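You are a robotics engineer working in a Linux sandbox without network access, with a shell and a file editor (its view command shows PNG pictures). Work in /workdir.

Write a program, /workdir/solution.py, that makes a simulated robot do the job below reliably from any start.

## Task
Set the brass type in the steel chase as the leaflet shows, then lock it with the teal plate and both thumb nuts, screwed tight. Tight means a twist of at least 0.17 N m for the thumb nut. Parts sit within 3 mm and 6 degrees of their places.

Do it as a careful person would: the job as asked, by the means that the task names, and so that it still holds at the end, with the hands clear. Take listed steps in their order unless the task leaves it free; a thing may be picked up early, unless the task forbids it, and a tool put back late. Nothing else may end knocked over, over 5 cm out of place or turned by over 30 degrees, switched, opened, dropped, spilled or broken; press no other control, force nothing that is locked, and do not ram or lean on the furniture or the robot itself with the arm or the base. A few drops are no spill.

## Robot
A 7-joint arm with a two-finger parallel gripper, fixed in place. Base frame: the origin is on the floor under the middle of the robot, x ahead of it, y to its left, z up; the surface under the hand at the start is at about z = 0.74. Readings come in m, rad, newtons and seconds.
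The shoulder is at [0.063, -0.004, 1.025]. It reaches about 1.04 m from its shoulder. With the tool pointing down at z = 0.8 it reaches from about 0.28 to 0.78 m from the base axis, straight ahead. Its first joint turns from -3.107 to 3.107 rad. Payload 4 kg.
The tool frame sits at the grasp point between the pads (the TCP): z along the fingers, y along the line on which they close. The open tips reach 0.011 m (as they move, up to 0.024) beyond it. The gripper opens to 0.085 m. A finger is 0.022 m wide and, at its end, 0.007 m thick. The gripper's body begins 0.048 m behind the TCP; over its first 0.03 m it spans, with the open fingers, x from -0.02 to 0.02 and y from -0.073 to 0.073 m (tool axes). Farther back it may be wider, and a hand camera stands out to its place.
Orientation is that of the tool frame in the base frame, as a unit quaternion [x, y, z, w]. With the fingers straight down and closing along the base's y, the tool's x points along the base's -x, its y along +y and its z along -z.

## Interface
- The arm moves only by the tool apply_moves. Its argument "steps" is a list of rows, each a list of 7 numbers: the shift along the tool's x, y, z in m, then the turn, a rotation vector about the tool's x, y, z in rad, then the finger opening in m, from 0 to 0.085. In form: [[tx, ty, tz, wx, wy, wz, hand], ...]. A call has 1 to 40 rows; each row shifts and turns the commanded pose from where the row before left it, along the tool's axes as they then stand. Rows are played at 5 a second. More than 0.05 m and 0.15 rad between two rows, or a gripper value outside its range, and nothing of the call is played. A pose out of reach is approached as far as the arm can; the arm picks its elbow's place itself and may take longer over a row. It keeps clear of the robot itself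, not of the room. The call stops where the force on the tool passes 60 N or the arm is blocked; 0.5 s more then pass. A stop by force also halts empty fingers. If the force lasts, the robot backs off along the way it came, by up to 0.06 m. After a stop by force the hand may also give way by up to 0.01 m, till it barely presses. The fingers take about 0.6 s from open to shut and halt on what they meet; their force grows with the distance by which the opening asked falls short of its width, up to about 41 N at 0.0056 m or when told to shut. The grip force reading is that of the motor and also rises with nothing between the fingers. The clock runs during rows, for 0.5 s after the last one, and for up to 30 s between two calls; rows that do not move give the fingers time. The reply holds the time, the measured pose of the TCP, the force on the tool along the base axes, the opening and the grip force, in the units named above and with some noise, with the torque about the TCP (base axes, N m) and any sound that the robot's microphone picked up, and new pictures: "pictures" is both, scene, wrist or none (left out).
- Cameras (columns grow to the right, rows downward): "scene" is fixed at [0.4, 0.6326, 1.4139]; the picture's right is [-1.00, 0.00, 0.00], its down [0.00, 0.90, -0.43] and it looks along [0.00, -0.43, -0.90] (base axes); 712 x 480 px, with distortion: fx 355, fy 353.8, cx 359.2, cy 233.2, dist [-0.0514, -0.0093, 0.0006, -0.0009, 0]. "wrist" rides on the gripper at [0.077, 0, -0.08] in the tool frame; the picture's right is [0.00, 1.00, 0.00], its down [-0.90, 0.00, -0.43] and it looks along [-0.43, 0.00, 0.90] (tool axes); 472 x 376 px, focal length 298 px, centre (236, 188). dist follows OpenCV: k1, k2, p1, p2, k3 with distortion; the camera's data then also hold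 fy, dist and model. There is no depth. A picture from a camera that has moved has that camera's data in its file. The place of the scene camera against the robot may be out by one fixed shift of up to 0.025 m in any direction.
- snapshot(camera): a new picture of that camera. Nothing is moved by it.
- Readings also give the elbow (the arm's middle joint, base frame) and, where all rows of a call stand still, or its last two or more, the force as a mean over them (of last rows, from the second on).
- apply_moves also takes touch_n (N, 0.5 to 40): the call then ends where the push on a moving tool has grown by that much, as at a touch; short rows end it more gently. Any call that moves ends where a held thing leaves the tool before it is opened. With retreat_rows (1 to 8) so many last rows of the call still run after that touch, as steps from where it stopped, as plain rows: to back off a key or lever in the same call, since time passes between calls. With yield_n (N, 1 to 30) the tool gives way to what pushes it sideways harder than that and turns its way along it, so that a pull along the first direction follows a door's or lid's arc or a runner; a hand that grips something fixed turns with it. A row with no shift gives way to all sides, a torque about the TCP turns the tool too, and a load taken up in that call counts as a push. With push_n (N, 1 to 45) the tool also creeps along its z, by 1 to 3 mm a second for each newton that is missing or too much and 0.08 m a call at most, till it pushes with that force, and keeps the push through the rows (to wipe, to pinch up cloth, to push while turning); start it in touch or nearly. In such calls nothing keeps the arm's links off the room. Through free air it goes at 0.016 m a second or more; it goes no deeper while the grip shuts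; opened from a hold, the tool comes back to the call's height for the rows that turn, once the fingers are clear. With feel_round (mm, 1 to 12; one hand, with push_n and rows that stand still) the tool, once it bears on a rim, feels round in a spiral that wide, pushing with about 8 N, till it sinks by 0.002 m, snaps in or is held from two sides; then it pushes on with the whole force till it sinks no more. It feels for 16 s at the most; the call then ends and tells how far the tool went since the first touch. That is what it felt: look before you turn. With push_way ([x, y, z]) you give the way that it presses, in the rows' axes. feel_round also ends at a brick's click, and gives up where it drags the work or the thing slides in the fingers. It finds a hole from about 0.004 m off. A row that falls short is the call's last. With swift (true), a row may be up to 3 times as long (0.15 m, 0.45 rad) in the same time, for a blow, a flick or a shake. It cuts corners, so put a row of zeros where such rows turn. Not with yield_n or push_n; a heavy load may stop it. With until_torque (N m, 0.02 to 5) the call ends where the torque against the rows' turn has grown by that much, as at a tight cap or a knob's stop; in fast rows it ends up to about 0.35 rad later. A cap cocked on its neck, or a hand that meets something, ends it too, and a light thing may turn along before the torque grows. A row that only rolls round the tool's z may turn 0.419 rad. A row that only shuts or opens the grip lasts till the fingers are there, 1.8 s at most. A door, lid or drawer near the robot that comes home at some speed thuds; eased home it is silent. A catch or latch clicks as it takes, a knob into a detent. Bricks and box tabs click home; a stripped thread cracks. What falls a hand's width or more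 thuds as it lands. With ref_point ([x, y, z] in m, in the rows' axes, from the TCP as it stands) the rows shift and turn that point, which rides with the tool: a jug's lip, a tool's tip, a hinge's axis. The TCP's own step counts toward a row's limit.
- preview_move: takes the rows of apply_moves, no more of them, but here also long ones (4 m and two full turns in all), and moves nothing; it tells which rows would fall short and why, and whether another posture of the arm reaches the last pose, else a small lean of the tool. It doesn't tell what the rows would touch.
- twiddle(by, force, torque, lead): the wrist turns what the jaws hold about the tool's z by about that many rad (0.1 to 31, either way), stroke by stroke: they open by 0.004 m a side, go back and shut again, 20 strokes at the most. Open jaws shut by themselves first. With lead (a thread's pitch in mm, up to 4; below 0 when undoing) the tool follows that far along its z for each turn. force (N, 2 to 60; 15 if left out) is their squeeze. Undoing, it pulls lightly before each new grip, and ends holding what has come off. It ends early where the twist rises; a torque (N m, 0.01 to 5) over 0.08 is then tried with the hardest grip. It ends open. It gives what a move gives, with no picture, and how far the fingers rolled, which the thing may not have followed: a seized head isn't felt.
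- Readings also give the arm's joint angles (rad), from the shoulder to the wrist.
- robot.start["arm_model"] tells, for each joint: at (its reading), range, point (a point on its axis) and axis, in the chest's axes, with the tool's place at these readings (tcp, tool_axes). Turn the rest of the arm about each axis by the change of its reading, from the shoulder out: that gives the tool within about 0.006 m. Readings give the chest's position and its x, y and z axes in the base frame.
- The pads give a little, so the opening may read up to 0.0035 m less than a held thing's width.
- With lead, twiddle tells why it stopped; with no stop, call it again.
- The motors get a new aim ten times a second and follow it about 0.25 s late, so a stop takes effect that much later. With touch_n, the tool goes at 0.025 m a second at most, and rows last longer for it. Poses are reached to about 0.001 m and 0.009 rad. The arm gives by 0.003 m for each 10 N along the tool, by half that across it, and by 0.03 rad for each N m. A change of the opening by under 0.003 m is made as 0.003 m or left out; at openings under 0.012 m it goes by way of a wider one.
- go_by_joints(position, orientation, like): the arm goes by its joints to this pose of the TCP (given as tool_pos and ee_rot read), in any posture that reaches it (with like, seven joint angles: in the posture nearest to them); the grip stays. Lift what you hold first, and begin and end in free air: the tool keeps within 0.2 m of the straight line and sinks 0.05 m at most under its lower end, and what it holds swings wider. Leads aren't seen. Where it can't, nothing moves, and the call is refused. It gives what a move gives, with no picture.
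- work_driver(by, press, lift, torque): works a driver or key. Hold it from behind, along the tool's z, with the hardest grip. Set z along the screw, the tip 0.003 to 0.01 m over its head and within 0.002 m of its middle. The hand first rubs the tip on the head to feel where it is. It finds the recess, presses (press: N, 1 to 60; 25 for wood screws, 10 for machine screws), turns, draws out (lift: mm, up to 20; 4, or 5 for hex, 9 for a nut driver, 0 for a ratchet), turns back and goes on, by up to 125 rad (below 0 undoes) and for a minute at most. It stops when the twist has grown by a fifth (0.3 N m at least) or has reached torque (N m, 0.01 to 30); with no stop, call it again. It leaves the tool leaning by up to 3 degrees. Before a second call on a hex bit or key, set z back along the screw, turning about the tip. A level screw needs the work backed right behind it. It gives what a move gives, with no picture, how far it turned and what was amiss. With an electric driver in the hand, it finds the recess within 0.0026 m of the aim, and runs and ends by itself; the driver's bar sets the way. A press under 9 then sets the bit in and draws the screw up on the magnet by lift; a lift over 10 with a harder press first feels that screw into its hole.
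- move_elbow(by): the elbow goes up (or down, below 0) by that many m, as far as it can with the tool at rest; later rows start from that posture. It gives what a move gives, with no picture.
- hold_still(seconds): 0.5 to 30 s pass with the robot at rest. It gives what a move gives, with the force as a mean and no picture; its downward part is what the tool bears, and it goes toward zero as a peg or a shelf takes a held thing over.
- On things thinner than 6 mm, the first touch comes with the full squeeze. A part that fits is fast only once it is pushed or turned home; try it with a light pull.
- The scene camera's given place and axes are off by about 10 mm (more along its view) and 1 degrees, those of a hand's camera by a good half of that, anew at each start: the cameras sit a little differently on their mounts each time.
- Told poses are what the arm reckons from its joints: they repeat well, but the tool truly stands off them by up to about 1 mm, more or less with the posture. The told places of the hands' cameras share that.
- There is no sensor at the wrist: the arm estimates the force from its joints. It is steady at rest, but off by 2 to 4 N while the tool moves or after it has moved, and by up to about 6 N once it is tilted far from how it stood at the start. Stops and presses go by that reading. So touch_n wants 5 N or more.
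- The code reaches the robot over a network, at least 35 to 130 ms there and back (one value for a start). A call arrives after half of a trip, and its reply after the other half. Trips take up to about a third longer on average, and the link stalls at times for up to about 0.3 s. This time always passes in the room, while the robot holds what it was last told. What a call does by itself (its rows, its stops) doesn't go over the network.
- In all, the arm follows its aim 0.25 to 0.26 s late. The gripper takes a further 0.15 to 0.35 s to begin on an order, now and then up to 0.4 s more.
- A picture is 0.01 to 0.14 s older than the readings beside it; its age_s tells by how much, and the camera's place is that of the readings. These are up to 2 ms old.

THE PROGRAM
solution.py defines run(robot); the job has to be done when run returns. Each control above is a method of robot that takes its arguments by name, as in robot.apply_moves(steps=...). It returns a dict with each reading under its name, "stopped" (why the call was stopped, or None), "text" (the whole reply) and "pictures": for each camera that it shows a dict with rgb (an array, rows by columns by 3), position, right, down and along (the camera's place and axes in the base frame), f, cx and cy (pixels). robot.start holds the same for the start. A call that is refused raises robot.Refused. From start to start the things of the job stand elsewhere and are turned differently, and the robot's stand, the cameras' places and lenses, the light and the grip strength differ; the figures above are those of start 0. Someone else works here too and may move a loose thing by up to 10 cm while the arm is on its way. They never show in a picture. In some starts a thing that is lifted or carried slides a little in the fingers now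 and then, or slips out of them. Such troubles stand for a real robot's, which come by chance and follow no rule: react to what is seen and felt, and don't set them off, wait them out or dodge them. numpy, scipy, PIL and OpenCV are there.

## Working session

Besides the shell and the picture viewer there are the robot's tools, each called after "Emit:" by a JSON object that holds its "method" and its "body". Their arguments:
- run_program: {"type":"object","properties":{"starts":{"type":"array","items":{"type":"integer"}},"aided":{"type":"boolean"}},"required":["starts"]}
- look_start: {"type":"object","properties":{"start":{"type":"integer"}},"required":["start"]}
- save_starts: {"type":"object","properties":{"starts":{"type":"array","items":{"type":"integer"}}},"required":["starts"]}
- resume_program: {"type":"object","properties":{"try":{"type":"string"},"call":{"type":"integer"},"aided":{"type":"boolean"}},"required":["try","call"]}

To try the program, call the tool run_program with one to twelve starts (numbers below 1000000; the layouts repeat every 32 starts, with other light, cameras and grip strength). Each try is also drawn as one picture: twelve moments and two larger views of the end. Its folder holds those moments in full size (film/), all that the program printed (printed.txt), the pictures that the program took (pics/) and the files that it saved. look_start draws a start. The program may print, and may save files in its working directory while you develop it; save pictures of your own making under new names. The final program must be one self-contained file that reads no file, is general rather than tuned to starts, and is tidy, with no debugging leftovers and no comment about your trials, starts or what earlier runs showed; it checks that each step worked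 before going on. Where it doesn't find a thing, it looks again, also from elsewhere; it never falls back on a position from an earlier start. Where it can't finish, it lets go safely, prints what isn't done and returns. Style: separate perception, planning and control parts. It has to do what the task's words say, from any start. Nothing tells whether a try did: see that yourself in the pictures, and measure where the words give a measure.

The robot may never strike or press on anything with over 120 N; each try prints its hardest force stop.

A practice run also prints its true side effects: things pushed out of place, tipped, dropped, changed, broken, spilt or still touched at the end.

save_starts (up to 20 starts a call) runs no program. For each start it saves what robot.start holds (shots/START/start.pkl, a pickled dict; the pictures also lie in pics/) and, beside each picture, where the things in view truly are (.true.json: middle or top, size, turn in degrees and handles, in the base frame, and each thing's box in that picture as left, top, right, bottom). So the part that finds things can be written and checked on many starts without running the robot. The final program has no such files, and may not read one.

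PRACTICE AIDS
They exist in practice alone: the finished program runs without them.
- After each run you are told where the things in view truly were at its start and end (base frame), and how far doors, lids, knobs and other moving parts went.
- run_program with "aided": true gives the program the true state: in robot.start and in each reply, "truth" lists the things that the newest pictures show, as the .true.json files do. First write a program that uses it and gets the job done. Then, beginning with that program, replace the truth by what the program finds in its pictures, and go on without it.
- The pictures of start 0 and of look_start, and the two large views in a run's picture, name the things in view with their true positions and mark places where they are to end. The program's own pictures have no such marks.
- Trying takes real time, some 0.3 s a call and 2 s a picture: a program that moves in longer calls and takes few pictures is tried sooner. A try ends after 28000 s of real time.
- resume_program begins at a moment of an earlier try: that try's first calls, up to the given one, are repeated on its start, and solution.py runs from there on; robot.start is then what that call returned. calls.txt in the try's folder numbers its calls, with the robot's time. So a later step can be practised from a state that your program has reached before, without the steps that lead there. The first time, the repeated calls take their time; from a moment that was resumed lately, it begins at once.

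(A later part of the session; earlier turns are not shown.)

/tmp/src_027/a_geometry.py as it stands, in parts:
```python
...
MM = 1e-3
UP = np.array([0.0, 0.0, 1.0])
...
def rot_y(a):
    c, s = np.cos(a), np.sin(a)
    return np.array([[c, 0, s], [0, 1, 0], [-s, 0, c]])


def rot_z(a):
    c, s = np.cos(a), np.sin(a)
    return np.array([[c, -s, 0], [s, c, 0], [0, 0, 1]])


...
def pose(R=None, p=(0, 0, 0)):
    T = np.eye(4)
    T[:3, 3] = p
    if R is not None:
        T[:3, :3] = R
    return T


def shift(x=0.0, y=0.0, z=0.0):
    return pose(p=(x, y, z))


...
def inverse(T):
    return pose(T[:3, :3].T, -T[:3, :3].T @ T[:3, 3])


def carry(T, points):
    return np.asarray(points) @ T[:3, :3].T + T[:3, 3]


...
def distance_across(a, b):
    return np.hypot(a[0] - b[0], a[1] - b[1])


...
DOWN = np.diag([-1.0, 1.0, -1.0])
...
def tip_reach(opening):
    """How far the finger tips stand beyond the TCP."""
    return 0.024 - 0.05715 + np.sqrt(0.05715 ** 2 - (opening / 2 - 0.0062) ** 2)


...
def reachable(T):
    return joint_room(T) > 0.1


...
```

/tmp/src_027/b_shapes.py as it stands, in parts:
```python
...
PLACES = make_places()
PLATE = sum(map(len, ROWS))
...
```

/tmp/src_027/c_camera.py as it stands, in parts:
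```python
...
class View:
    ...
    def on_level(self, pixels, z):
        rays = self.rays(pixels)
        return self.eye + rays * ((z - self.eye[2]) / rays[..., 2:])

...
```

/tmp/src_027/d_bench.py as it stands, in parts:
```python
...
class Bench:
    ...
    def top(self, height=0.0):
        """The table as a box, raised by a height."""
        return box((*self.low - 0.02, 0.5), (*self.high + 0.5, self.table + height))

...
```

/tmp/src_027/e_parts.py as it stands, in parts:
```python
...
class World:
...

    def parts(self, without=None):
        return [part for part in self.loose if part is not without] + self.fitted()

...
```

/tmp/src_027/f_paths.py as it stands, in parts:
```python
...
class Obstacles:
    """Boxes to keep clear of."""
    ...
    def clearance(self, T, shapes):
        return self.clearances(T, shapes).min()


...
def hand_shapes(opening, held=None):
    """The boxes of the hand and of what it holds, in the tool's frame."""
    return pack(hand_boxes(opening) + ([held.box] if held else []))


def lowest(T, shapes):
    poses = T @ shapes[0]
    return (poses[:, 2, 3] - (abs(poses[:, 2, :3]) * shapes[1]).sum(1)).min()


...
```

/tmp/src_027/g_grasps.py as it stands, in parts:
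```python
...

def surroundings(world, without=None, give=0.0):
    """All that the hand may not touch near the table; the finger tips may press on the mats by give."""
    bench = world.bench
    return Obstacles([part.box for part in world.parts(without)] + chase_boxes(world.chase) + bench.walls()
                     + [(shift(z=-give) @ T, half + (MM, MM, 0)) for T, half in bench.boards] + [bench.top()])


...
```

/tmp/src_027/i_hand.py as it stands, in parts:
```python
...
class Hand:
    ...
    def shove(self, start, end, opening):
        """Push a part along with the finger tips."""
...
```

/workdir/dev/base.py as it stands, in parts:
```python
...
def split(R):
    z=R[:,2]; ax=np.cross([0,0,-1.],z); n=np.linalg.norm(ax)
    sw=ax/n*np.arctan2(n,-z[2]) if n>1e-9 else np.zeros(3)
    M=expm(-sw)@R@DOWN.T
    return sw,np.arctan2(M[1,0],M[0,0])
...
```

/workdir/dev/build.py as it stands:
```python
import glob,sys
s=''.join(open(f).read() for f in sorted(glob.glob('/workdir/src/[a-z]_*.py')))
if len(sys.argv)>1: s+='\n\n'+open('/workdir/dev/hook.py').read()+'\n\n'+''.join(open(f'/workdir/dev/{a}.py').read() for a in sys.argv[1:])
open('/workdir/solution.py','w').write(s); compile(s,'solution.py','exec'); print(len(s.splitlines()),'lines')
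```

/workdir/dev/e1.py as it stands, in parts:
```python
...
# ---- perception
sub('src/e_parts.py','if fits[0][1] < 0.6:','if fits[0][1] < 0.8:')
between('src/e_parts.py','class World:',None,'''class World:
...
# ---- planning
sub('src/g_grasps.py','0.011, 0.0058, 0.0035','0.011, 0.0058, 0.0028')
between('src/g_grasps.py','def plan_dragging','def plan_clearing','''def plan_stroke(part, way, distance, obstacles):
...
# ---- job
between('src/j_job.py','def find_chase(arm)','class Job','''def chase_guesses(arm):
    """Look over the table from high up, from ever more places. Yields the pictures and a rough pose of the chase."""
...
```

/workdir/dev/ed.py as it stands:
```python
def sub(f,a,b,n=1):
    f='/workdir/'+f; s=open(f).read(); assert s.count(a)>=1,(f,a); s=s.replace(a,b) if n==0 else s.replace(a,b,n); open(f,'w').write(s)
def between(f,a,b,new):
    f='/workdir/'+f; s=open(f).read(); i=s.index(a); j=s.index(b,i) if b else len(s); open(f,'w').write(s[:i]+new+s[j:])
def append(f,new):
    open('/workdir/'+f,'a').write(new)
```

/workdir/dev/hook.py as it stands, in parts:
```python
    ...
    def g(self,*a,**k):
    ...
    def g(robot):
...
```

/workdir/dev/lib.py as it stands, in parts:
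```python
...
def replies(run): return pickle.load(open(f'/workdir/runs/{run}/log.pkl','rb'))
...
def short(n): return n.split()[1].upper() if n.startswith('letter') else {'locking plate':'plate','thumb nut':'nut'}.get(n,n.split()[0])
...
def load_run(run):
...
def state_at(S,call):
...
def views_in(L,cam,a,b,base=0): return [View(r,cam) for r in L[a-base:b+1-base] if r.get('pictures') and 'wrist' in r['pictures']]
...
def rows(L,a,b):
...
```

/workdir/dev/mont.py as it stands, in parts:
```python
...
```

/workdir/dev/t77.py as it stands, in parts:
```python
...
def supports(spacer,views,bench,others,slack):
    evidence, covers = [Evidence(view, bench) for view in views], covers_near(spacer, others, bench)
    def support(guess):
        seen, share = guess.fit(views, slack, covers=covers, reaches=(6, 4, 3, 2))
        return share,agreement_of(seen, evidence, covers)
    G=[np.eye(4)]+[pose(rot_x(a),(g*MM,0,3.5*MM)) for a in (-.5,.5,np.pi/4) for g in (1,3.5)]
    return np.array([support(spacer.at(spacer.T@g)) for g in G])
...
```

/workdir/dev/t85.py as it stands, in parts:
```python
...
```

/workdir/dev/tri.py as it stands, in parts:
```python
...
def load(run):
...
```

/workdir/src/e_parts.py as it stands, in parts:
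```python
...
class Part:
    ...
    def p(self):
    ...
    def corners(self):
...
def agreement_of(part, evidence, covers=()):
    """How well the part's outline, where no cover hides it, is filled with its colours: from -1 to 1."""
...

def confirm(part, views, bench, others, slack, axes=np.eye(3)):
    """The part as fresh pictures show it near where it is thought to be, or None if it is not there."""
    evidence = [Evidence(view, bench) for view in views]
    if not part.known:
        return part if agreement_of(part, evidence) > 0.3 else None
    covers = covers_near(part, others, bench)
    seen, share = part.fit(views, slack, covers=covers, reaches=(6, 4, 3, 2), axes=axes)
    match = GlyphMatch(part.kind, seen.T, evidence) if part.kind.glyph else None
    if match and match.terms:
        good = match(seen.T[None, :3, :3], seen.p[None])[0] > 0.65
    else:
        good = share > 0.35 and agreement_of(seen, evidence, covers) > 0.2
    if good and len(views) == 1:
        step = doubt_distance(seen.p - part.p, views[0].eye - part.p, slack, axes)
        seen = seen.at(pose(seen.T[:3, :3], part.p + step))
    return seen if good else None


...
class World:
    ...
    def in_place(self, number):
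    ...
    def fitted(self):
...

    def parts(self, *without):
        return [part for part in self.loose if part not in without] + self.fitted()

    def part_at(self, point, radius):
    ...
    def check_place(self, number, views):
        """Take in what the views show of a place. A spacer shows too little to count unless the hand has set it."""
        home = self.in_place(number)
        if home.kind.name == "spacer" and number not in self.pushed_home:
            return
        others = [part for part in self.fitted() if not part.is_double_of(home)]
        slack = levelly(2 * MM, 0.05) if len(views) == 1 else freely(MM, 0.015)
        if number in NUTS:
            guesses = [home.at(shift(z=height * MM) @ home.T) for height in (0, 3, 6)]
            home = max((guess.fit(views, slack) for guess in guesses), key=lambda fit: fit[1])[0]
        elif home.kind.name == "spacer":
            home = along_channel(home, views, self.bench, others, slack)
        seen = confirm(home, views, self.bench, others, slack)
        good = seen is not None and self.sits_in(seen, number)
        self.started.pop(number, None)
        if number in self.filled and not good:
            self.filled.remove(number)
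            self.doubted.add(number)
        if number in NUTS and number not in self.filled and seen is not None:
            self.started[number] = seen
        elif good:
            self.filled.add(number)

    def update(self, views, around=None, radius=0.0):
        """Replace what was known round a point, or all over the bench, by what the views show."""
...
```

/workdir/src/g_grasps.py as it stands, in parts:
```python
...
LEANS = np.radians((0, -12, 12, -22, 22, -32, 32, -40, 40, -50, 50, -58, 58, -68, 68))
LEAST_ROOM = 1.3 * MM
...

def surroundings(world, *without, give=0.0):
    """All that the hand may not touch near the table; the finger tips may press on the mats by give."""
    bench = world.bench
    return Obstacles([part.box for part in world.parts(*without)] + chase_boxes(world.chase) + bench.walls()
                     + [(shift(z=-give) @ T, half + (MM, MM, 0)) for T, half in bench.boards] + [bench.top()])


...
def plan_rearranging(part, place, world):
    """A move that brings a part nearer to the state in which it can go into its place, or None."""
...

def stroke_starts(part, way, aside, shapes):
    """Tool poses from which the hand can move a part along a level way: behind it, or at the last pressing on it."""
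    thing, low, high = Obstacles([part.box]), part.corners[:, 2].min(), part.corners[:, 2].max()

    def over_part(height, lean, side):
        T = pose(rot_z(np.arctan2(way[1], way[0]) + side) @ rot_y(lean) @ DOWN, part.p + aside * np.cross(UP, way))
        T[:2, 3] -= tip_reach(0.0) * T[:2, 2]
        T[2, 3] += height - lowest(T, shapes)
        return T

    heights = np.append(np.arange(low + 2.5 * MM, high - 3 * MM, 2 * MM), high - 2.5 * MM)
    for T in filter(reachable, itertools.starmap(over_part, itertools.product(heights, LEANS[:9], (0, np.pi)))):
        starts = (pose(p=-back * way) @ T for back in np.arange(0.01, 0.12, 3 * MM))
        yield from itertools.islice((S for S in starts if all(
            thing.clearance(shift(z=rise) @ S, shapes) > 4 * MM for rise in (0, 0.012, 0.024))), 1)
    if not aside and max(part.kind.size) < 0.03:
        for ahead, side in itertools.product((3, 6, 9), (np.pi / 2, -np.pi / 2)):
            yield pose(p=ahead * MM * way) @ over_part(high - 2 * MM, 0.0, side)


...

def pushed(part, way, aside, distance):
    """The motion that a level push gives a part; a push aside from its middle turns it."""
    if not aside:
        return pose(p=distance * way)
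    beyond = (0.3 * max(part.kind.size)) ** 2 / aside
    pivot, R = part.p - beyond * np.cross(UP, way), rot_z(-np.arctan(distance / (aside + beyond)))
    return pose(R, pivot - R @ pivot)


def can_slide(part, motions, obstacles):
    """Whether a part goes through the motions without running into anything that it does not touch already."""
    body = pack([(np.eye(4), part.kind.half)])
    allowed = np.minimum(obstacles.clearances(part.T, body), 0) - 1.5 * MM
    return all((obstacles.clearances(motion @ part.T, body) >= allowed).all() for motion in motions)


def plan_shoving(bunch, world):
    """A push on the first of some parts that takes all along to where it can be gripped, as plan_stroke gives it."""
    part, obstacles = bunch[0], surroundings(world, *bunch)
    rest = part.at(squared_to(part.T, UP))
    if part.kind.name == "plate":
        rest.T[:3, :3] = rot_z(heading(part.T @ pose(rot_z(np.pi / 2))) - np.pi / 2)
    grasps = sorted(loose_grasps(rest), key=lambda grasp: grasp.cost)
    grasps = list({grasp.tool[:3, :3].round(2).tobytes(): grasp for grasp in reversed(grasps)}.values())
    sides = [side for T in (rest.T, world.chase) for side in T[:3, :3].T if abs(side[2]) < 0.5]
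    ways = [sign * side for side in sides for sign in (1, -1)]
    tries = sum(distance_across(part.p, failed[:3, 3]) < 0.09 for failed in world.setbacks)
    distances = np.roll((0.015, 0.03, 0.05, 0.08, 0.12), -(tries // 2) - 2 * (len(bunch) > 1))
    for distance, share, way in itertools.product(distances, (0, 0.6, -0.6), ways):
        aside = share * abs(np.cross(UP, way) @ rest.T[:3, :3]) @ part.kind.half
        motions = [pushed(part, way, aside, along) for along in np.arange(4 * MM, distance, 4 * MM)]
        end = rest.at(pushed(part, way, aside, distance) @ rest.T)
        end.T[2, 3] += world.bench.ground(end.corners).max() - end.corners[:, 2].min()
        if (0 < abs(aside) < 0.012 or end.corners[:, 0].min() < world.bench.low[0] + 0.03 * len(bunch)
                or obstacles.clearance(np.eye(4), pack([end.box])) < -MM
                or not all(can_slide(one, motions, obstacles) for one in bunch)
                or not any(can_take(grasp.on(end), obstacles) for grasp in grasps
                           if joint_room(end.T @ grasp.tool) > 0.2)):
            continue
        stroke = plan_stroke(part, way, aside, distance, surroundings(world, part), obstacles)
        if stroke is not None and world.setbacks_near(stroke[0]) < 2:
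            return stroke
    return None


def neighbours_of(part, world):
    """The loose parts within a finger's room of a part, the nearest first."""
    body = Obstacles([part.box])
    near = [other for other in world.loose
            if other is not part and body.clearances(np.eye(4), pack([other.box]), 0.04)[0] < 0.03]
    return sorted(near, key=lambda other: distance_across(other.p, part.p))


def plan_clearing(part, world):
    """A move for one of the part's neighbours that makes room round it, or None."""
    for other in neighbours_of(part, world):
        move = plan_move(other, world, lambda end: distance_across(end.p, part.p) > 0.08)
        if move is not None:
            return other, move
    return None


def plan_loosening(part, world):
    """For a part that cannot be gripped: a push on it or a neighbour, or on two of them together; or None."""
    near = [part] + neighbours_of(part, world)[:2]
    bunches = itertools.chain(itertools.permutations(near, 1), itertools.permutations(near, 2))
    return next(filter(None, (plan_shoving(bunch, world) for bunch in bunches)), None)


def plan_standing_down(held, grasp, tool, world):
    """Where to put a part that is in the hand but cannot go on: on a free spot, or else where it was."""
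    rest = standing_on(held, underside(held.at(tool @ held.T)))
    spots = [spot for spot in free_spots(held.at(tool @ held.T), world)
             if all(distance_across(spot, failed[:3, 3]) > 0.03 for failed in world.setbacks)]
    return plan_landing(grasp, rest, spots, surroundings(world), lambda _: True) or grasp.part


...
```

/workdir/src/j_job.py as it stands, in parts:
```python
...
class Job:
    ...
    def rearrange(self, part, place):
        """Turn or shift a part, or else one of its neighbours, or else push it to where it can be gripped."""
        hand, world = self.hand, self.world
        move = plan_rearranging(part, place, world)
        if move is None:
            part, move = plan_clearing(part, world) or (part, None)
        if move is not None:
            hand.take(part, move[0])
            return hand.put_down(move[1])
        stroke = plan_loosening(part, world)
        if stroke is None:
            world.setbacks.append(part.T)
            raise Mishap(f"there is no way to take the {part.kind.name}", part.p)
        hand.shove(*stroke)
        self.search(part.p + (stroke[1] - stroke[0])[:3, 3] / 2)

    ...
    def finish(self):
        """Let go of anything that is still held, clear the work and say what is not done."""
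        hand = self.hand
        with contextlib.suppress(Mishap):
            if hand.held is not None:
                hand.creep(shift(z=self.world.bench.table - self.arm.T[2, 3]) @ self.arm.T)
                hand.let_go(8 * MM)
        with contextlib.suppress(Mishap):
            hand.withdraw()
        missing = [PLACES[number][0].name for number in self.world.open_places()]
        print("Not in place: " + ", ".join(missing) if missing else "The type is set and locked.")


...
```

```bash
cd /workdir; grep -v " check .* True" runs/029_start53/dev.txt | cut -c1-200; echo; grep -v " check .* True" runs/030_start59/dev.txt | cut -c1-200
```

```text
#605 == place 11 Y cpu 2
#614  examine K?@[559 121 765] t139 -> K?@[559 121 765] t140 d [-0.1  0.3  0.2]
#617  hover [-0.6  0.  -0.3] [-0.   1.5 -0. ] lean 0 spare 7
#621  took w14.0 [ 0.  -0.1 -0.5] [-0.  0. -0.] F [-0.8 -0.8 -0.9]
#624  let go F [-2.3 -2.6  5.3] p [497.1 297.2 779.2]
#626  put spacer@[496 297 756] t90f lean 0
#626 == place 11 Y cpu 9
#635  examine K?@[559 121 765] t140 -> K?@[559 121 765] t140 d [-0.1 -0.1 -0.2]
#635  shove [559.3 146.1 800.2] [558.3  91.1 800.2] lean 0
#641  search [558.3  93.6 765.3]
#650   found ['K?@[561  71 763] t180f']
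#650 == place 11 Y cpu 19
#659  examine K?@[561  71 763] t180f -> K?@[563  70 765] t117 d [ 2.2 -0.7  1.8]
#662  hover [0. 0. 0.] [0. 0. 0.] lean 15 spare 10
#666  took w18.7 [ 0.   0.5 -0. ] [-0.1  0.  -0. ] F [-1.8 -0.7 -0.9]
#668  let go F [-1.7 -0.2  3.6] p [ 538.8 -178.1  775. ]
#670  put K?@[ 544 -171  756] t90f lean 11
#670 == place 11 Y cpu 21
#678  examine K?@[ 544 -171  756] t90f -> Y@[ 544 -172  756] t90f d [-0.2 -0.4  0. ]
#681  hover [ 0.  -0.  -0.5] [-0.   0.5 -0. ] lean 39 spare 12
#685  took w18.7 [0.  0.3 0.3] [-0.  0. -0.] F [-1.5  0.  -2.7]
#687  let go F [-1.8  1.9  4.3] p [ 556.5 -157.1  772.5]
#689  put Y@[ 544 -171  757] t0f lean 50
#689 == place 11 Y cpu 23
#697  examine Y@[ 544 -171  757] t0f -> Y@[ 545 -171  757] t0f d [0.5 0.5 0. ]
#700  hover [ 0.6 -0.   0. ] [ 0.   0.  -0.4] lean 0 spare 12
#704  took w20.0 [-0.4  0.   0.1] [ 0.  -0.3  0. ] F [-1.5  0.3 -0.5]
#706    STOP bring stopped in row 7: the held thing left the tool; the commanded pose is now the measured one F [-1.2, -0.6, -0.6] p [492.6 -61.1 822.5]
#707  MISHAP the Y slipped out of the fingers
#707  search [492.8 -61.1 822.6]
#716   found ['nut@[ 410 -154  745] t0f', 'border@[579 -65 757] t0f', 'Y@[ 521 -104  757] t0f']
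#716 == place 11 Y cpu 26
#723  examine Y@[563 122 763] t0 -> None d 
#723 == place 11 Y cpu 27
#730  examine Y@[ 521 -104  757] t0f -> Y@[ 521 -104  757] t0f d [-0.1  0.2  0. ]
#733  hover [0.6 0.2 0. ] [0.  0.  0.1] lean 0 spare 12
#737  took w20.0 [-0.   0.  -0.6] [-0.  -0.1 -0. ] F [-1.2 -0.6 -1.1]
#739  bring hold [-0.   0.   0.5] [-0.  0. -0.] chase [ 0.4 -0.1  0. ] [0.  0.  0.1]
#740    STOP set_type stopped in row 5: the force on the tool changed by as much as was asked; the commanded pose now lies on the row's line, as far along as the tool got F [-1.0, -1.1, -0.8] p [562.1
#740  MISHAP something is in the way in the chase
#744  let go F [-1.9  0.   2.1] p [434.4 367.9 775.4]
#746  put Y@[436 369 751] t0f lean 0
#746  search [562.3 121.4 763.1]
#755   found []
#755 == place 11 Y cpu 31
#762  examine Y@[562 122 763] t0 -> None d 
#762 == place 11 Y cpu 32
#770  examine Y@[436 369 751] t0f -> Y@[437 370 751] t0f d [0.6 1.5 0. ]
#773  hover [0.4 0.  0. ] [ 0.   0.  -0.3] lean 0 spare 12
#777  took w20.0 [-0.4  0.  -0.2] [-0.   0.3  0. ] F [-1.8 -0.4 -1.9]
#780  bring hold [-0.  -0.1  0.5] [ 0.  0. -0.] chase [ 0.1 -0.1  0. ] [ 0.  0. -0.]
#787  let go F [ 0.1 -1.9  0.1] p [562.4 117.7 786.8]

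#1052 == place 12 leaf cpu 2
#1062  examine T?@[536 108 759] t90f -> heart@[536 108 759] t90f d [ 0.1 -0.1 -0.2]
#1062 == place 12 leaf cpu 9
#1069  examine leaf@[563 125 763] t0f -> leaf@[563 125 763] t0f d [0.4 0.2 0. ]
#1069  shove [564.8 103.2 793.1] [572.   68.9 793.1] lean 0
#1075  search [566.6 107.6 762.7]
#1084   found ['spacer@[566 104 761] t0f', 'heart@[536 108 759] t90f', 'leaf@[563 125 763] t0f']
#1084 == place 12 leaf cpu 26
#1091  examine leaf@[563 125 763] t0f -> leaf@[563 125 763] t0f d [-0.4 -0.2  0. ]
#1091  shove [569.1 103.6 787.1] [588.6 107.9 787.1] lean 0
#1097    STOP shove stopped in row 2: the held thing left the tool; the commanded pose is now the measured one F [-0.2, 3.0, -0.1] p [584.5 106.8 806.4]
#1097  MISHAP the arm was stopped while rising
#1097 == place 12 leaf cpu 35
#1105  examine leaf@[563 125 763] t0f -> leaf@[563 125 763] t0f d [0.  0.1 0. ]
#1108  hover [0.  0.3 0.3] [0.7 0.  0. ] lean 0 spare 12
#1112  took w20.1 [0.5 0.  0.5] [ 0.  0. -0.] F [-0.3  1.7  0.1]
#1115  let go F [-0.9  2.9  4.6] p [591.7 -12.7 773.7]
#1117  put spacer@[592 -13 752] t90f lean 0
#1117 == place 12 leaf cpu 42
#1123  examine leaf@[563 125 763] t0f -> leaf@[563 125 763] t0f d [-0.1  0.2  0. ]
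#1126  hover [ 0.1 -0.8  0. ] [ 0.  -0.  -0.2] lean 12 spare 12
#1130  took w17.5 [ 0.   0.3 -0. ] [-0.1  0.   0. ] F [-0.5  1.8 -1.5]
#1132  let go F [-0.2  2.5  2.7] p [438.9 373.6 771.3]
#1134  put leaf@[436 371 751] t0f lean 11
#1134 == place 12 leaf cpu 46
#1141  examine leaf@[436 371 751] t0f -> leaf@[436 371 751] t0f d [0.5 0.2 0. ]
#1144  hover [0.7 0.  0. ] [0.  0.  1.7] lean 0 spare 12
#1148  took w20.1 [0.  0.  0.2] [-0.   0.3  0. ] F [-0.3  0.9 -2.4]
#1151  bring hold [-0.1  0.   0.5] [-0.  0.  0.] chase [0.3 0.  0. ] [-0.   0.   0.2]
#1156  let go F [-0.6 -0.5 -0.4] p [562.3 149.5 785.9]
#1159 == place 13 spacer cpu 48
#1165  examine spacer@[562 138 761] t0 -> None d 
#1165 == place 13 spacer cpu 50
#1173  examine spacer@[592 -13 752] t90f -> spacer@[592 -13 752] t90f d [0.4 0.4 0. ]
#1176  hover [-0.   0.4 -0.5] [1. 0. 0.] lean 22 spare 12
#1180  took w20.1 [-0.4  0.   0.4] [-0. -0. -0.] F [-0.7  2.8 -1. ]
#1182  let go F [-1.5  2.7  5.3] p [595.4 -33.5 768.2]
#1184  put spacer@[592 -13 755] t0f lean 68
#1184 == place 13 spacer cpu 51
#1192  examine spacer@[592 -13 755] t0f -> spacer@[592 -14 755] t0f d [ 0.  -0.6  0. ]
#1195  hover [0.3 0.3 0. ] [-0.  -0.   0.6] lean 0 spare 12
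#1199  took w20.1 [ 0.2  0.  -0.1] [ 0.   0.1 -0. ] F [-0.2  2.2 -1.6]
#1201  bring hold [ 0.  -0.   1.7] [ 0. -0.  0.] chase [ 1.7 -0.1  0. ] [-0.   0.   0.3]
#1208  let go F [-0.3  0.8  1. ] p [561.6 132.1 788.2]
```

```bash
cd /workdir/dev; python3 - <<'E'
from lib import *
L=replies('030_start59'); rows(L,17,24); rows(L,39,46)
for i in (17,31,39,53): print(i,[(short(t['name']),t['centre'],t['tilt']) for t in L[i].get('truth') or [] if distance_across(t['centre'],(.566,.1,0))<.04])
L=replies('029_start53'); rows(L,132,137); w,cam=state_at(pickle.load(open('/workdir/runs/029_start53/states.pkl','rb')),730)
print(L[134].get('truth') and [(short(t['name']),t['centre'],t['tilt'],t['yaw']) for t in L[134]['truth'] if distance_across(t['centre'],(.562,.12,0))<.04]); print(L[135]['text'][:600])
E
```

```text
17 examine t2244 [565.8 126.5 824.5] [1.1, 1.4, 0.1] o85.1 q3 -0.46  
18 raise_elbow t2255 [565.8 126.7 824.5] [1.0, 1.2, 0.7] o85.1 q3 -0.03  
19 shove t2259 [564.5 103.5 798.6] [-0.1, 1.9, 0.0] o3.0 q3 0.42  
20 shove t2260 [564.6 103.9 795.9] [-2.0, 1.9, 6.2] o3.0 q3 0.42  
21 shove t2262 [572.3  67.8 789.8] [-0.4, 2.6, -0.1] o3.0 q3 0.41  
22 shove t2264 [571.   70.5 789.5] [-0.9, 2.1, -0.5] o3.0 q3 0.41  
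23 shove t2265 [571.4  70.7 810.6] [-0.1, 2.1, -0.9] o3.0 q3 0.42  
24 raise_elbow t2266 [571.5  70.5 811.6] [-0.8, 1.9, -0.5] o3.0 q3 0.28  
39 examine t2302 [566.  124.3 824.7] [-0.7, 2.0, 0.4] o85.1 q3 0.92  
40 raise_elbow t2313 [566.1 124.3 824.9] [-0.9, 1.4, 0.9] o85.1 q3 0.42  
41 shove t2315 [568.9 103.9 798.2] [-0.2, 3.0, 0.3] o4.6 q3 0.39  
42 shove t2317 [569.9 103.6 789.7] [-1.9, 3.0, 6.3] o0.0 q3 0.39  
43 shove t2319 [587.6 107.9 789.6] [-2.9, 2.1, 9.1] o0.0 q3 0.39  
44 shove t2320 [587.5 107.9 789.6] [0.7, 3.0, 7.5] o0.0 q3 0.39  
45 shove t2321 [584.5 106.8 806.4] [-0.2, 3.0, -0.1] o6.5 q3 0.39 stopped in row 2: the held thing left the tool; the commande 
46 examine t2322 [584.6 106.9 811.5] [-1.2, 2.8, -0.3] o4.2 q3 0.40  
17 [('spacer', [0.564, 0.109, 0.762], 180), ('leaf', [0.563, 0.125, 0.764], 0), ('star', [0.536, 0.108, 0.761], 90)]
31 [('spacer', [0.566, 0.103, 0.759], 90), ('leaf', [0.563, 0.125, 0.764], 0), ('star', [0.536, 0.108, 0.761], 90)]
39 [('spacer', [0.566, 0.103, 0.759], 90), ('leaf', [0.563, 0.125, 0.764], 0), ('star', [0.536, 0.108, 0.761], 90)]
53 [('spacer', [0.579, 0.105, 0.759], 90), ('leaf', [0.563, 0.125, 0.764], 0), ('star', [0.536, 0.108, 0.761], 90)]
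132 take t1492 [ 518.4 -104.   823. ] [-1.2, -0.6, -1.1] o20.0 q3 -0.09  
133 bring t1495 [561.9 117.4 822.1] [-1.4, -0.6, -0.9] o20.0 q3 -0.50  
134 bring t1496 [561.7 117.2 822.2] [-1.6, -1.1, -1.0] o20.0 q3 -0.50  
135 set_type t1498 [562.1 117.3 807.5] [-1.0, -1.1, -0.8] o20.0 q3 -0.50 stopped in row 5: the force on the tool changed by as much a 
136 put_down t1499 [561.7 116.8 824. ] [-1.0, -0.1, -2.2] o20.0 q3 -0.51  
137 raise_elbow t1500 [561.5 117.  823.8] [-1.5, -1.0, -0.6] o20.0 q3 -0.18  
[('H', [0.6, 0.121, 0.764], 0, 90.0), ('O', [0.562, 0.14, 0.764], 0, -90.0), ('Y', [0.561, 0.12, 0.799], 0, -90.0)]
time_s: 1498.0
tool_pos: [0.5621, 0.1173, 0.8075]
ee_rot: [0.705, 0.709, 0.001, -0.002]
contact_force: [-1.0, -1.1, -0.8]
wrist_torque: [0.03, 0.01, -0.08]
opening: 0.02
finger_force: 44.6
joint angles: [-0.066, 0.819, -0.496, 1.562, 0.463, 0.88, 0.981]
elbow: [0.3639, -0.026, 1.3151]
joints allow a turn about the tool's z of: [5.236, -2.443]
chest position: [-0.0, 0.0001, 1.025]
chest axes: [[1.0, 0.0, 0.0], [0.0, 1.0, 0.0], [0.0, 0.0, 1.0]]
stopped in row 5: the force on the tool changed by as much as was asked; the commanded pose now lies on the row's line, as far along as the tool got
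```

```bash
cd /workdir; python3 - <<'E'
import sys; sys.path.insert(0,'/workdir/dev')
from ed import *
sub('src/g_grasps.py','''def surroundings(world, *without, give=0.0):''','''def surroundings(world, without=None, give=0.0):''')
sub('src/g_grasps.py','world.parts(*without)]','world.parts(without)]')
sub('src/e_parts.py','''    def parts(self, *without):
        return [part for part in self.loose if part not in without] + self.fitted()''','''    def parts(self, without=None):
        return [part for part in self.loose if part is not without] + self.fitted()''')
between('src/g_grasps.py','def stroke_starts(','def pushed(','''def stroke_starts(part, way, aside, opening):
    """Tool poses from which the hand can move a part along a level way: behind it, or else pressing on its top."""
    shapes, thing = hand_shapes(opening), Obstacles([part.box])
    low, high = part.corners[:, 2].min(), part.corners[:, 2].max()

    def tips_at(height, lean, side):
        T = pose(rot_z(np.arctan2(way[1], way[0]) + side) @ rot_y(lean) @ DOWN, part.p + aside * np.cross(UP, way))
        T[:2, 3] -= tip_reach(opening) * T[:2, 2]
        T[2, 3] += height - lowest(T, shapes)
        return T

    def is_behind(T):
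        return all(thing.clearance(shift(z=rise) @ T, shapes) > 4 * MM for rise in (0, 0.012, 0.024))

    heights = np.append(np.arange(low + 2.5 * MM, high - 3 * MM, 2 * MM), high - 2.5 * MM)
    for T in filter(reachable, itertools.starmap(tips_at, itertools.product(heights, LEANS[:9], (0, np.pi)))):
        backed_off = (pose(p=-back * way) @ T for back in np.arange(0.01, 0.12, 3 * MM))
        yield from itertools.islice(filter(is_behind, backed_off), 1)
    if max(part.kind.size) < 0.03 and not aside:
        for ahead, side in itertools.product((3, 6, 9), (np.pi / 2, -np.pi / 2)):
            yield pose(p=ahead * MM * way) @ tips_at(high - 2 * MM, 0.0, side)


def plan_stroke(part, way, aside, distance, obstacles):
    """The tool poses at the start and end of a level push on a part, and the jaws' opening; or None."""
    opening = 0.03 if max(part.kind.size) > 0.05 and not aside else 0.004
    for start in stroke_starts(part, way, aside, opening):
        path = [shift(z=rise) @ start for rise in (0.045, 0.02)]
        path += [pose(p=along * way) @ start for along in np.linspace(0, distance + 5 * MM, 12)]
        if all(reachable(T) and obstacles.clearance(T, hand_shapes(opening)) > LEAST_ROOM for T in path):
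            return start, path[-1], opening
    return None


''')
old=open('/tmp/src_027/g_grasps.py').read()
between('src/g_grasps.py','def can_slide(','def neighbours_of(',old[old.index('def plan_shoving('):old.index('def plan_clearing(')])
between('src/g_grasps.py','def plan_loosening(','def plan_standing_down(','''def plan_loosening(part, world):
    """A push on a part that cannot be gripped, or else on one of its neighbours; or None."""
    return next(filter(None, (plan_shoving(one, world) for one in [part] + neighbours_of(part, world))), None)


''')
sub('src/j_job.py','''        hand.shove(*stroke)
''','''        with contextlib.suppress(Mishap):
            hand.shove(*stroke)
''')
sub('src/j_job.py','''"""Turn or shift a part, or else one of its neighbours, or else push it to where it can be gripped."""''','''"""Turn or shift a part, or else one of its neighbours; push them where they cannot be gripped."""''')
E
diff -r /tmp/src_027 src | head -220; cd dev; cat > t86.py <<'E'
# is a spacer that stands in its place found as a loose part, and is there a plan to take it?
from lib import *
for run in sys.argv[1:]:
    L,S=load_run(run); ks=sorted(S); out=[]
    for n in (0,6,7,13):
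        # first examine group after spacer n was set whose views see it; use the state then
        k=next((k for k in ks if len(pickle.loads(S[k])['filled'])==17),None)
        if k is None: continue
        w,cam=state_at(S,k); g=[i for i in range(k-14,k+1) if L[i]['tag']=='search']; V=views_in(L,cam,g[0],g[-1])
        w.filled.discard(n); w.pushed_home.discard(n); home=w.in_place(n)
        w.update(V,home.p,.04); p=w.part_at(home.p,.02)
        out.append((n,p and (p.kind.name,p.known,p.flat,(carry(inverse(home.T),p.p)*1000).round().tolist(),int(np.degrees(p.tilt)))))
    print(run,out,flush=True)
E
(python3 t86.py 025_start10{0,1,2,3,4,5} > /tmp/a.txt & python3 t86.py 025_start1{06,07,08,09,10,11} > /tmp/b.txt; wait); cat /tmp/a.txt /tmp/b.txt
```

```text
diff -r /tmp/src_027/e_parts.py src/e_parts.py
553c553,554
<     doubted are places that want a close look, started the nuts that stand on their studs but are not tight.
---
>     doubted are places that want a close look, pushed_home those in which the hand has let go of a part,
>     started the nuts that stand on their studs but are not tight.
559c560
<         self.filled, self.doubted, self.started = set(), set(), {}
---
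>         self.filled, self.doubted, self.pushed_home, self.started = set(), set(), set(), {}
601c602
<         """Take in what the views show of a place."""
---
>         """Take in what the views show of a place. A spacer shows too little to count unless the hand has set it."""
602a604,605
>         if home.kind.name == "spacer" and number not in self.pushed_home:
>             return
diff -r /tmp/src_027/g_grasps.py src/g_grasps.py
214c214
<     """As carrying_options, for a part that stands on a corner: level pads take it by its edges."""
---
>     """As carrying_options, for a part that stands on a corner: level pads reach below its middle, onto its edges."""
222c222
<                 if abs(grasp.goal[:3, 1] @ across) > 0.99:
---
>                 if abs(grasp.goal[:3, 1] @ across) > 0.99 and lowest(grasp.goal, hand_shapes(grasp.width)) < part.p[2]:
235c235
<     yield as_it_lies, surroundings(world, part, 2.8 * MM)
---
>     yield as_it_lies, surroundings(world, part, give=2.8 * MM)
248c248
<                    for cost, grasp, rest in options if reachable(grasp.goal)]
---
>                    for cost, grasp, rest in options if reachable(grasp.goal) and world.setbacks_near(grasp.goal) < 3]
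274,276c274,275
< def plan_stroke(part, way, aside, distance, obstacles):
<     """The tool poses at the start and end of a level push on a part, and the jaws' opening; or None."""
<     opening = 0.03 if max(part.kind.size) > 0.05 and not aside else 0.004
---
> def stroke_starts(part, way, aside, opening):
>     """Tool poses from which the hand can move a part along a level way: behind it, or else pressing on its top."""
278,279c277,279
<     heights = np.arange(part.corners[:, 2].min() + 2.5 * MM, part.corners[:, 2].max() - 3 * MM, 2 * MM)
<     for height, lean, side in itertools.product(heights, LEANS[:9], (0, np.pi)):
---
>     low, high = part.corners[:, 2].min(), part.corners[:, 2].max()
> 
>     def tips_at(height, lean, side):
283,289c283,300
<         if not reachable(T):
<             continue
<         starts = (pose(p=-back * way) @ T for back in np.arange(0.01, 0.12, 3 * MM))
<         start = next((S for S in starts
<                       if all(thing.clearance(shift(z=rise) @ S, shapes) > 4 * MM for rise in (0, 0.012, 0.024))), None)
<         if start is None:
<             continue
---
>         return T
> 
>     def is_behind(T):
>         return all(thing.clearance(shift(z=rise) @ T, shapes) > 4 * MM for rise in (0, 0.012, 0.024))
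> 
>     heights = np.append(np.arange(low + 2.5 * MM, high - 3 * MM, 2 * MM), high - 2.5 * MM)
>     for T in filter(reachable, itertools.starmap(tips_at, itertools.product(heights, LEANS[:9], (0, np.pi)))):
>         backed_off = (pose(p=-back * way) @ T for back in np.arange(0.01, 0.12, 3 * MM))
>         yield from itertools.islice(filter(is_behind, backed_off), 1)
>     if max(part.kind.size) < 0.03 and not aside:
>         for ahead, side in itertools.product((3, 6, 9), (np.pi / 2, -np.pi / 2)):
>             yield pose(p=ahead * MM * way) @ tips_at(high - 2 * MM, 0.0, side)
> 
> 
> def plan_stroke(part, way, aside, distance, obstacles):
>     """The tool poses at the start and end of a level push on a part, and the jaws' opening; or None."""
>     opening = 0.03 if max(part.kind.size) > 0.05 and not aside else 0.004
>     for start in stroke_starts(part, way, aside, opening):
292c303
<         if all(reachable(T) and obstacles.clearance(T, shapes) > LEAST_ROOM for T in path):
---
>         if all(reachable(T) and obstacles.clearance(T, hand_shapes(opening)) > LEAST_ROOM for T in path):
335a347,354
> def neighbours_of(part, world):
>     """The loose parts within a finger's room of a part, the nearest first."""
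>     body = Obstacles([part.box])
>     near = [other for other in world.loose
>             if other is not part and body.clearances(np.eye(4), pack([other.box]), 0.04)[0] < 0.03]
>     return sorted(near, key=lambda other: distance_across(other.p, part.p))
> 
> 
338,341c357
<     body = Obstacles([part.box])
<     neighbours = [other for other in world.loose
<                   if other is not part and body.clearances(np.eye(4), pack([other.box]), 0.04)[0] < 0.03]
<     for other in sorted(neighbours, key=lambda other: distance_across(other.p, part.p)):
---
>     for other in neighbours_of(part, world):
345a362,366
> 
> 
> def plan_loosening(part, world):
>     """A push on a part that cannot be gripped, or else on one of its neighbours; or None."""
>     return next(filter(None, (plan_shoving(one, world) for one in [part] + neighbours_of(part, world))), None)
diff -r /tmp/src_027/j_job.py src/j_job.py
132c132
<         """Turn or shift a part, or else one of its neighbours, or else push it to where it can be gripped."""
---
>         """Turn or shift a part, or else one of its neighbours; push them where they cannot be gripped."""
140c140
<         stroke = plan_shoving(part, world)
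---
>         stroke = plan_loosening(part, world)
144c144,145
<         hand.shove(*stroke)
---
>         with contextlib.suppress(Mishap):
>             hand.shove(*stroke)
152a154
>         world.pushed_home.discard(number)
158a161
>             world.pushed_home.add(number)Traceback (most recent call last):
  File "/workdir/dev/t86.py", line 4, in <module>
    L,S=load_run(run); ks=sorted(S); out=[]
        ~~~~~~~~^^^^^
  File "/workdir/dev/lib.py", line 57, in load_run
    L=replies(run); S=pickle.load(open(f'/workdir/runs/{run}/states.pkl','rb')); return L,S
  File "/workdir/dev/lib.py", line 7, in replies
    def replies(run): return pickle.load(open(f'/workdir/runs/{run}/log.pkl','rb'))
                                         ~~~~^^^^^^^^^^^^^^^^^^^^^^^^^^^^^^^^^^^^^
FileNotFoundError: [Errno 2] No such file or directory: '/workdir/runs/025_start106/log.pkl'
Traceback (most recent call last):
  File "/workdir/dev/t86.py", line 4, in <module>
    L,S=load_run(run); ks=sorted(S); out=[]
        ~~~~~~~~^^^^^
  File "/workdir/dev/lib.py", line 57, in load_run
    L=replies(run); S=pickle.load(open(f'/workdir/runs/{run}/states.pkl','rb')); return L,S
  File "/workdir/dev/lib.py", line 7, in replies
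    def replies(run): return pickle.load(open(f'/workdir/runs/{run}/log.pkl','rb'))
                                         ~~~~^^^^^^^^^^^^^^^^^^^^^^^^^^^^^^^^^^^^^
FileNotFoundError: [Errno 2] No such file or directory: '/workdir/runs/025_start100/log.pkl'
```

```bash
cd /workdir/dev; python3 - <<'E'
import sys; sys.path.insert(0,'/workdir/dev')
from ed import *
sub('src/g_grasps.py','surroundings(world, part, give=2.8 * MM)','surroundings(world, part, 2.8 * MM)')
E
ls ../runs | grep "^02[123]" | tr '\n' ' '; (timeout 500 python3 t86.py 023_start{38,41,43,47,49} 022_start{35,44} > /tmp/a.txt & timeout 500 python3 t86.py 023_start{34,36,37} 027_start{57,58,60,61,63} > /tmp/b.txt; wait); cat /tmp/a.txt /tmp/b.txt
```

```text
021_start1 022_start32 022_start35 022_start36 022_start40 022_start44 022_start46 022_start48 022_start52 023_start33 023_start34 023_start38 023_start41 023_start43 023_start47 023_start49 023_start50 023_start38 [(0, ('spacer', True, False, [3.0, 0.0, 3.0], 85)), (6, ('spacer', True, False, [-2.0, 0.0, 3.0], 85)), (7, None), (13, ('spacer', True, False, [-2.0, 0.0, 3.0], 85))]
023_start41 [(0, ('spacer', True, True, [3.0, 1.0, -0.0], 0)), (6, None), (7, ('spacer', True, False, [3.0, 0.0, -4.0], 0)), (13, ('spacer', True, False, [-4.0, 1.0, 3.0], 11))]
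023_start43 [(0, ('spacer', True, False, [3.0, 0.0, 3.0], 86)), (6, ('spacer', True, False, [-2.0, 0.0, 3.0], 86)), (7, ('spacer', True, True, [3.0, 3.0, 0.0], 0)), (13, ('spacer', True, False, [-2.0, -0.0, 2.0], 85))]
023_start47 [(0, ('spacer', True, False, [3.0, 0.0, 3.0], 85)), (6, ('spacer', True, False, [-2.0, 0.0, 2.0], 88)), (7, ('spacer', True, False, [3.0, 0.0, 3.0], 87)), (13, ('spacer', True, False, [-2.0, -0.0, 2.0], 86))]
023_start49 [(0, ('spacer', True, True, [3.0, -2.0, 0.0], 0)), (6, ('spacer', True, False, [-2.0, 0.0, 4.0], 88)), (7, ('spacer', True, True, [3.0, 1.0, 0.0], 0)), (13, ('spacer', True, False, [-2.0, 0.0, 3.0], 87))]
022_start35 [(0, ('spacer', True, True, [3.0, -1.0, 0.0], 0)), (6, None), (7, None), (13, ('spacer', True, False, [-4.0, -2.0, 3.0], 5))]
023_start34 [(0, ('spacer', True, False, [3.0, 0.0, 3.0], 82)), (6, ('spacer', True, True, [-3.0, -3.0, -0.0], 0)), (7, None), (13, ('spacer', True, True, [-3.0, 0.0, -0.0], 0))]Traceback (most recent call last):
  File "/workdir/dev/t86.py", line 4, in <module>
    L,S=load_run(run); ks=sorted(S); out=[]
        ~~~~~~~~^^^^^
  File "/workdir/dev/lib.py", line 57, in load_run
    L=replies(run); S=pickle.load(open(f'/workdir/runs/{run}/states.pkl','rb')); return L,S
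  File "/workdir/dev/lib.py", line 7, in replies
    def replies(run): return pickle.load(open(f'/workdir/runs/{run}/log.pkl','rb'))
                                         ~~~~^^^^^^^^^^^^^^^^^^^^^^^^^^^^^^^^^^^^^
FileNotFoundError: [Errno 2] No such file or directory: '/workdir/runs/023_start36/log.pkl'
Traceback (most recent call last):
  File "/workdir/dev/t86.py", line 9, in <module>
    w,cam=state_at(S,k); g=[i for i in range(k-14,k+1) if L[i]['tag']=='search']; V=views_in(L,cam,g[0],g[-1])
                                                                                                   ~^^^
IndexError: list index out of range
```

```bash
cd /workdir/dev; sed -i 's/ for a in (-.5,.5,np.pi\/4) for g in (1,3.5)\]/ for a in (-.5,.5) for g in (1,)]/' t77.py; echo "pickle.dump(res,open('/tmp/sp_%s.pkl'%sys.argv[1],'wb'))" >> t77.py; (timeout 560 python3 t77.py 027_start54 027_start55 027_start56 027_start63 > /tmp/a.txt & timeout 560 python3 t77.py 027_start53 027_start57 027_start58 027_start59 027_start60 027_start61 > /tmp/b.txt; wait); python3 - <<'E'
import pickle,numpy as np,glob
np.set_printoptions(precision=2,suppress=True,linewidth=200)
R=sum((pickle.load(open(f,'rb')) for f in glob.glob('/tmp/sp_*.pkl')),[])
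ok=np.array([(r[6][0],r[6][1],r[1],r[5]) for r in R if r[0]<8]); bad=np.array([(r[6][0],r[6][1],r[1],r[5]) for r in R if r[0]>=8])
print(len(ok),len(bad)); q=(0,1,5,10,25,50,75,90,95,99,100)
for k,n in enumerate(('share','agree','rolled-up')): print(n,'\n ok ',np.percentile(ok[:,k],q),'\n bad',np.percentile(bad[:,k],q))
for th in (.6,.62,.65,.68,.7,.72): print(th,(ok[:,0]>th).mean().round(3),(bad[:,0]>th).sum(),((ok[:,0]>th)&(ok[:,2]<-.1)).mean().round(3),((bad[:,0]>th)&(bad[:,2]<-.1)).sum())
E
```

```text
671 104
share 
 ok  [0.56 0.63 0.69 0.74 0.79 0.84 0.89 0.92 0.94 0.97 1.  ] 
 bad [0.33 0.37 0.4  0.41 0.45 0.48 0.53 0.56 0.58 0.64 0.68]
agree 
 ok  [0.08 0.24 0.54 0.6  0.68 0.75 0.79 0.83 0.86 0.9  0.96] 
 bad [0.5  0.53 0.57 0.6  0.66 0.73 0.77 0.83 0.84 0.86 0.92]
rolled-up 
 ok  [-1.05 -0.89 -0.73 -0.68 -0.59 -0.5  -0.42 -0.35 -0.31 -0.22 -0.13] 
 bad [-0.13 -0.11 -0.01  0.12  0.25  0.34  0.41  0.46  0.53  0.56  0.59]
0.6 0.996 4 0.996 0
0.62 0.99 2 0.99 0
0.65 0.97 1 0.97 0
0.68 0.951 0 0.951 0
0.7 0.936 0 0.936 0
0.72 0.92 0 0.92 0
```

```bash
cd /workdir; python3 - <<'E'
import sys; sys.path.insert(0,'/workdir/dev')
from ed import *
sub('src/e_parts.py','''        """Take in what the views show of a place. A spacer shows too little to count unless the hand has set it."""
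        home = self.in_place(number)
        if home.kind.name == "spacer" and number not in self.pushed_home:
            return
''','''        """Take in what the views show of a place. What the hand has not set may be wedged, and is judged strictly."""
        home = self.in_place(number)
        is_strict = number < PLATE and number not in self.filled | self.pushed_home
''')
sub('src/e_parts.py','''        seen = confirm(home, views, self.bench, others, slack)
''','''        seen = confirm(home, views, self.bench, others, slack, least_share=0.7 if is_strict else 0.35)
''')
sub('src/e_parts.py','def confirm(part, views, bench, others, slack, axes=np.eye(3)):','def confirm(part, views, bench, others, slack, axes=np.eye(3), least_share=0.35):')
sub('src/e_parts.py','good = share > 0.35 and agreement_of(seen, evidence, covers) > 0.2','good = share > least_share and agreement_of(seen, evidence, covers) > 0.2')
E
cd dev; cat > t87.py <<'E'
# wedged spacers of the stress runs: what does an update make of them now, and is there a plan?
from lib import *
for run,n in [a.split(':') for a in sys.argv[1:]]:
    n=int(n); L,S=load_run(run); ks=sorted(S); done=0
    groups=[];cur=[]
    for i,r in enumerate(L):
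        if r['tag'] in('examine',): cur.append(i)
        elif r['tag']!='raise_elbow' and cur: groups.append(cur); cur=[]
        if i in S and cur: groups.append(cur); cur=[]
    for g in groups:
        if g[0]<ks[0]: continue
        w,cam=state_at(S,g[0]); home=w.in_place(n)
        tr=[t for v in g for t in L[v].get('truth') or [] if 'spacer' in t['name'] and distance_across(t['centre'],home.p)<.004]
        if not tr or min(tr[-1]['tilt']%90,90-tr[-1]['tilt']%90)<8 or max(w.filled,default=-1)>n: continue
        V=views_in(L,cam,g[0],g[-1])
        if np.mean([distance_across(v.on_level(cam.centre,.76),home.p) for v in V])>.03: continue
        w.filled.discard(n); w.pushed_home.discard(n); w.setbacks=[]; w.update(V,home.p,.04); p=w.part_at(home.p,.02); how=None
        if p:
            m=plan_rearranging(p,PLACES[n][1],w); how=m and ('edge' if m[0].excess else 'grip') or plan_clearing(p,w) and 'clear' or plan_loosening(p,w) and 'shove'
        print(run,g[0],n,'filled' if n in w.filled else 'open',p and (p.kind.name,p.flat,((p.p-tr[-1]['centre'])*1000).round().tolist(),int(np.degrees(p.tilt))),tr[-1]['tilt'],how,flush=True)
        done+=1
        if done>2: break
E
(timeout 560 python3 t87.py 027_start54:{6,7,13} 027_start55:{6,7,13} 027_start56:{0,13} > /tmp/a.txt & timeout 560 python3 t87.py 027_start60:6 027_start63:{0,7} > /tmp/b.txt; wait); cat /tmp/a.txt /tmp/b.txt
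```

```text
027_start56 99 0 open ('spacer', False, [-0.0, -0.0, -0.0], 32) 33 grip
027_start56 106 0 open ('spacer', False, [0.0, -1.0, -0.0], 32) 33 grip
027_start56 143 0 open ('spacer', False, [-0.0, -0.0, -0.0], 30) 31 grip
027_start63 440 7 open ('spacer', False, [-0.0, 0.0, -0.0], 57) 57 edge
```

```bash
cd /workdir/dev; python3 build.py x_job; timeout 400 python3 mock3.py 009_start0 2>&1 | tail -5; python3 t85.py; python3 build.py; cp ../solution.py /tmp/solution_031.py; awk 'length>120' ../solution.py; python3 -m pyflakes ../solution.py 2>&1 | head; python3 build.py x_stress
```

```text
2896 lines
20 69
The type is set and locked.
done 694
027_start55 614 spacer False (array([121.602,   0.618,  47.199]), array([141.602,   0.667,  47.199]), array([1.   , 0.002, 0.   ]), np.float64(-1.0)) 1.6
027_start53 605 K False (array([57.627, -2.387, 48.76 ]), array([112.594,  -4.299,  48.76 ]), array([0.035, 0.999, 0.   ]), np.float64(-1.0)) 2.1
027_start59 1052 T False (array([144.68 , -29.013,  38.145]), array([140.678, -48.608,  38.145]), array([0.2 , 0.98, 0.  ]), np.float64(-1.0)) 4.8
027_start59 1052 heart False (array([150.373,   2.861,  41.845]), array([184.803,   9.153,  41.845]), array([0.984, 0.18 , 0.   ]), np.float64(-1.0)) 3.5
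027_start59 914 leaf False (array([150.435,   3.068,  41.845]), array([184.713,  10.14 ,  41.845]), array([0.979, 0.202, 0.   ]), np.float64(-1.0)) 5.9
027_start56 1026 star False (array([ 37.318, -38.452,  50.05 ]), array([122.315, -39.152,  50.05 ]), array([0.008, 1.   , 0.   ]), np.float64(-1.0)) 3.1
2812 lines
python3.13: No module named pyflakes
2923 lines
```

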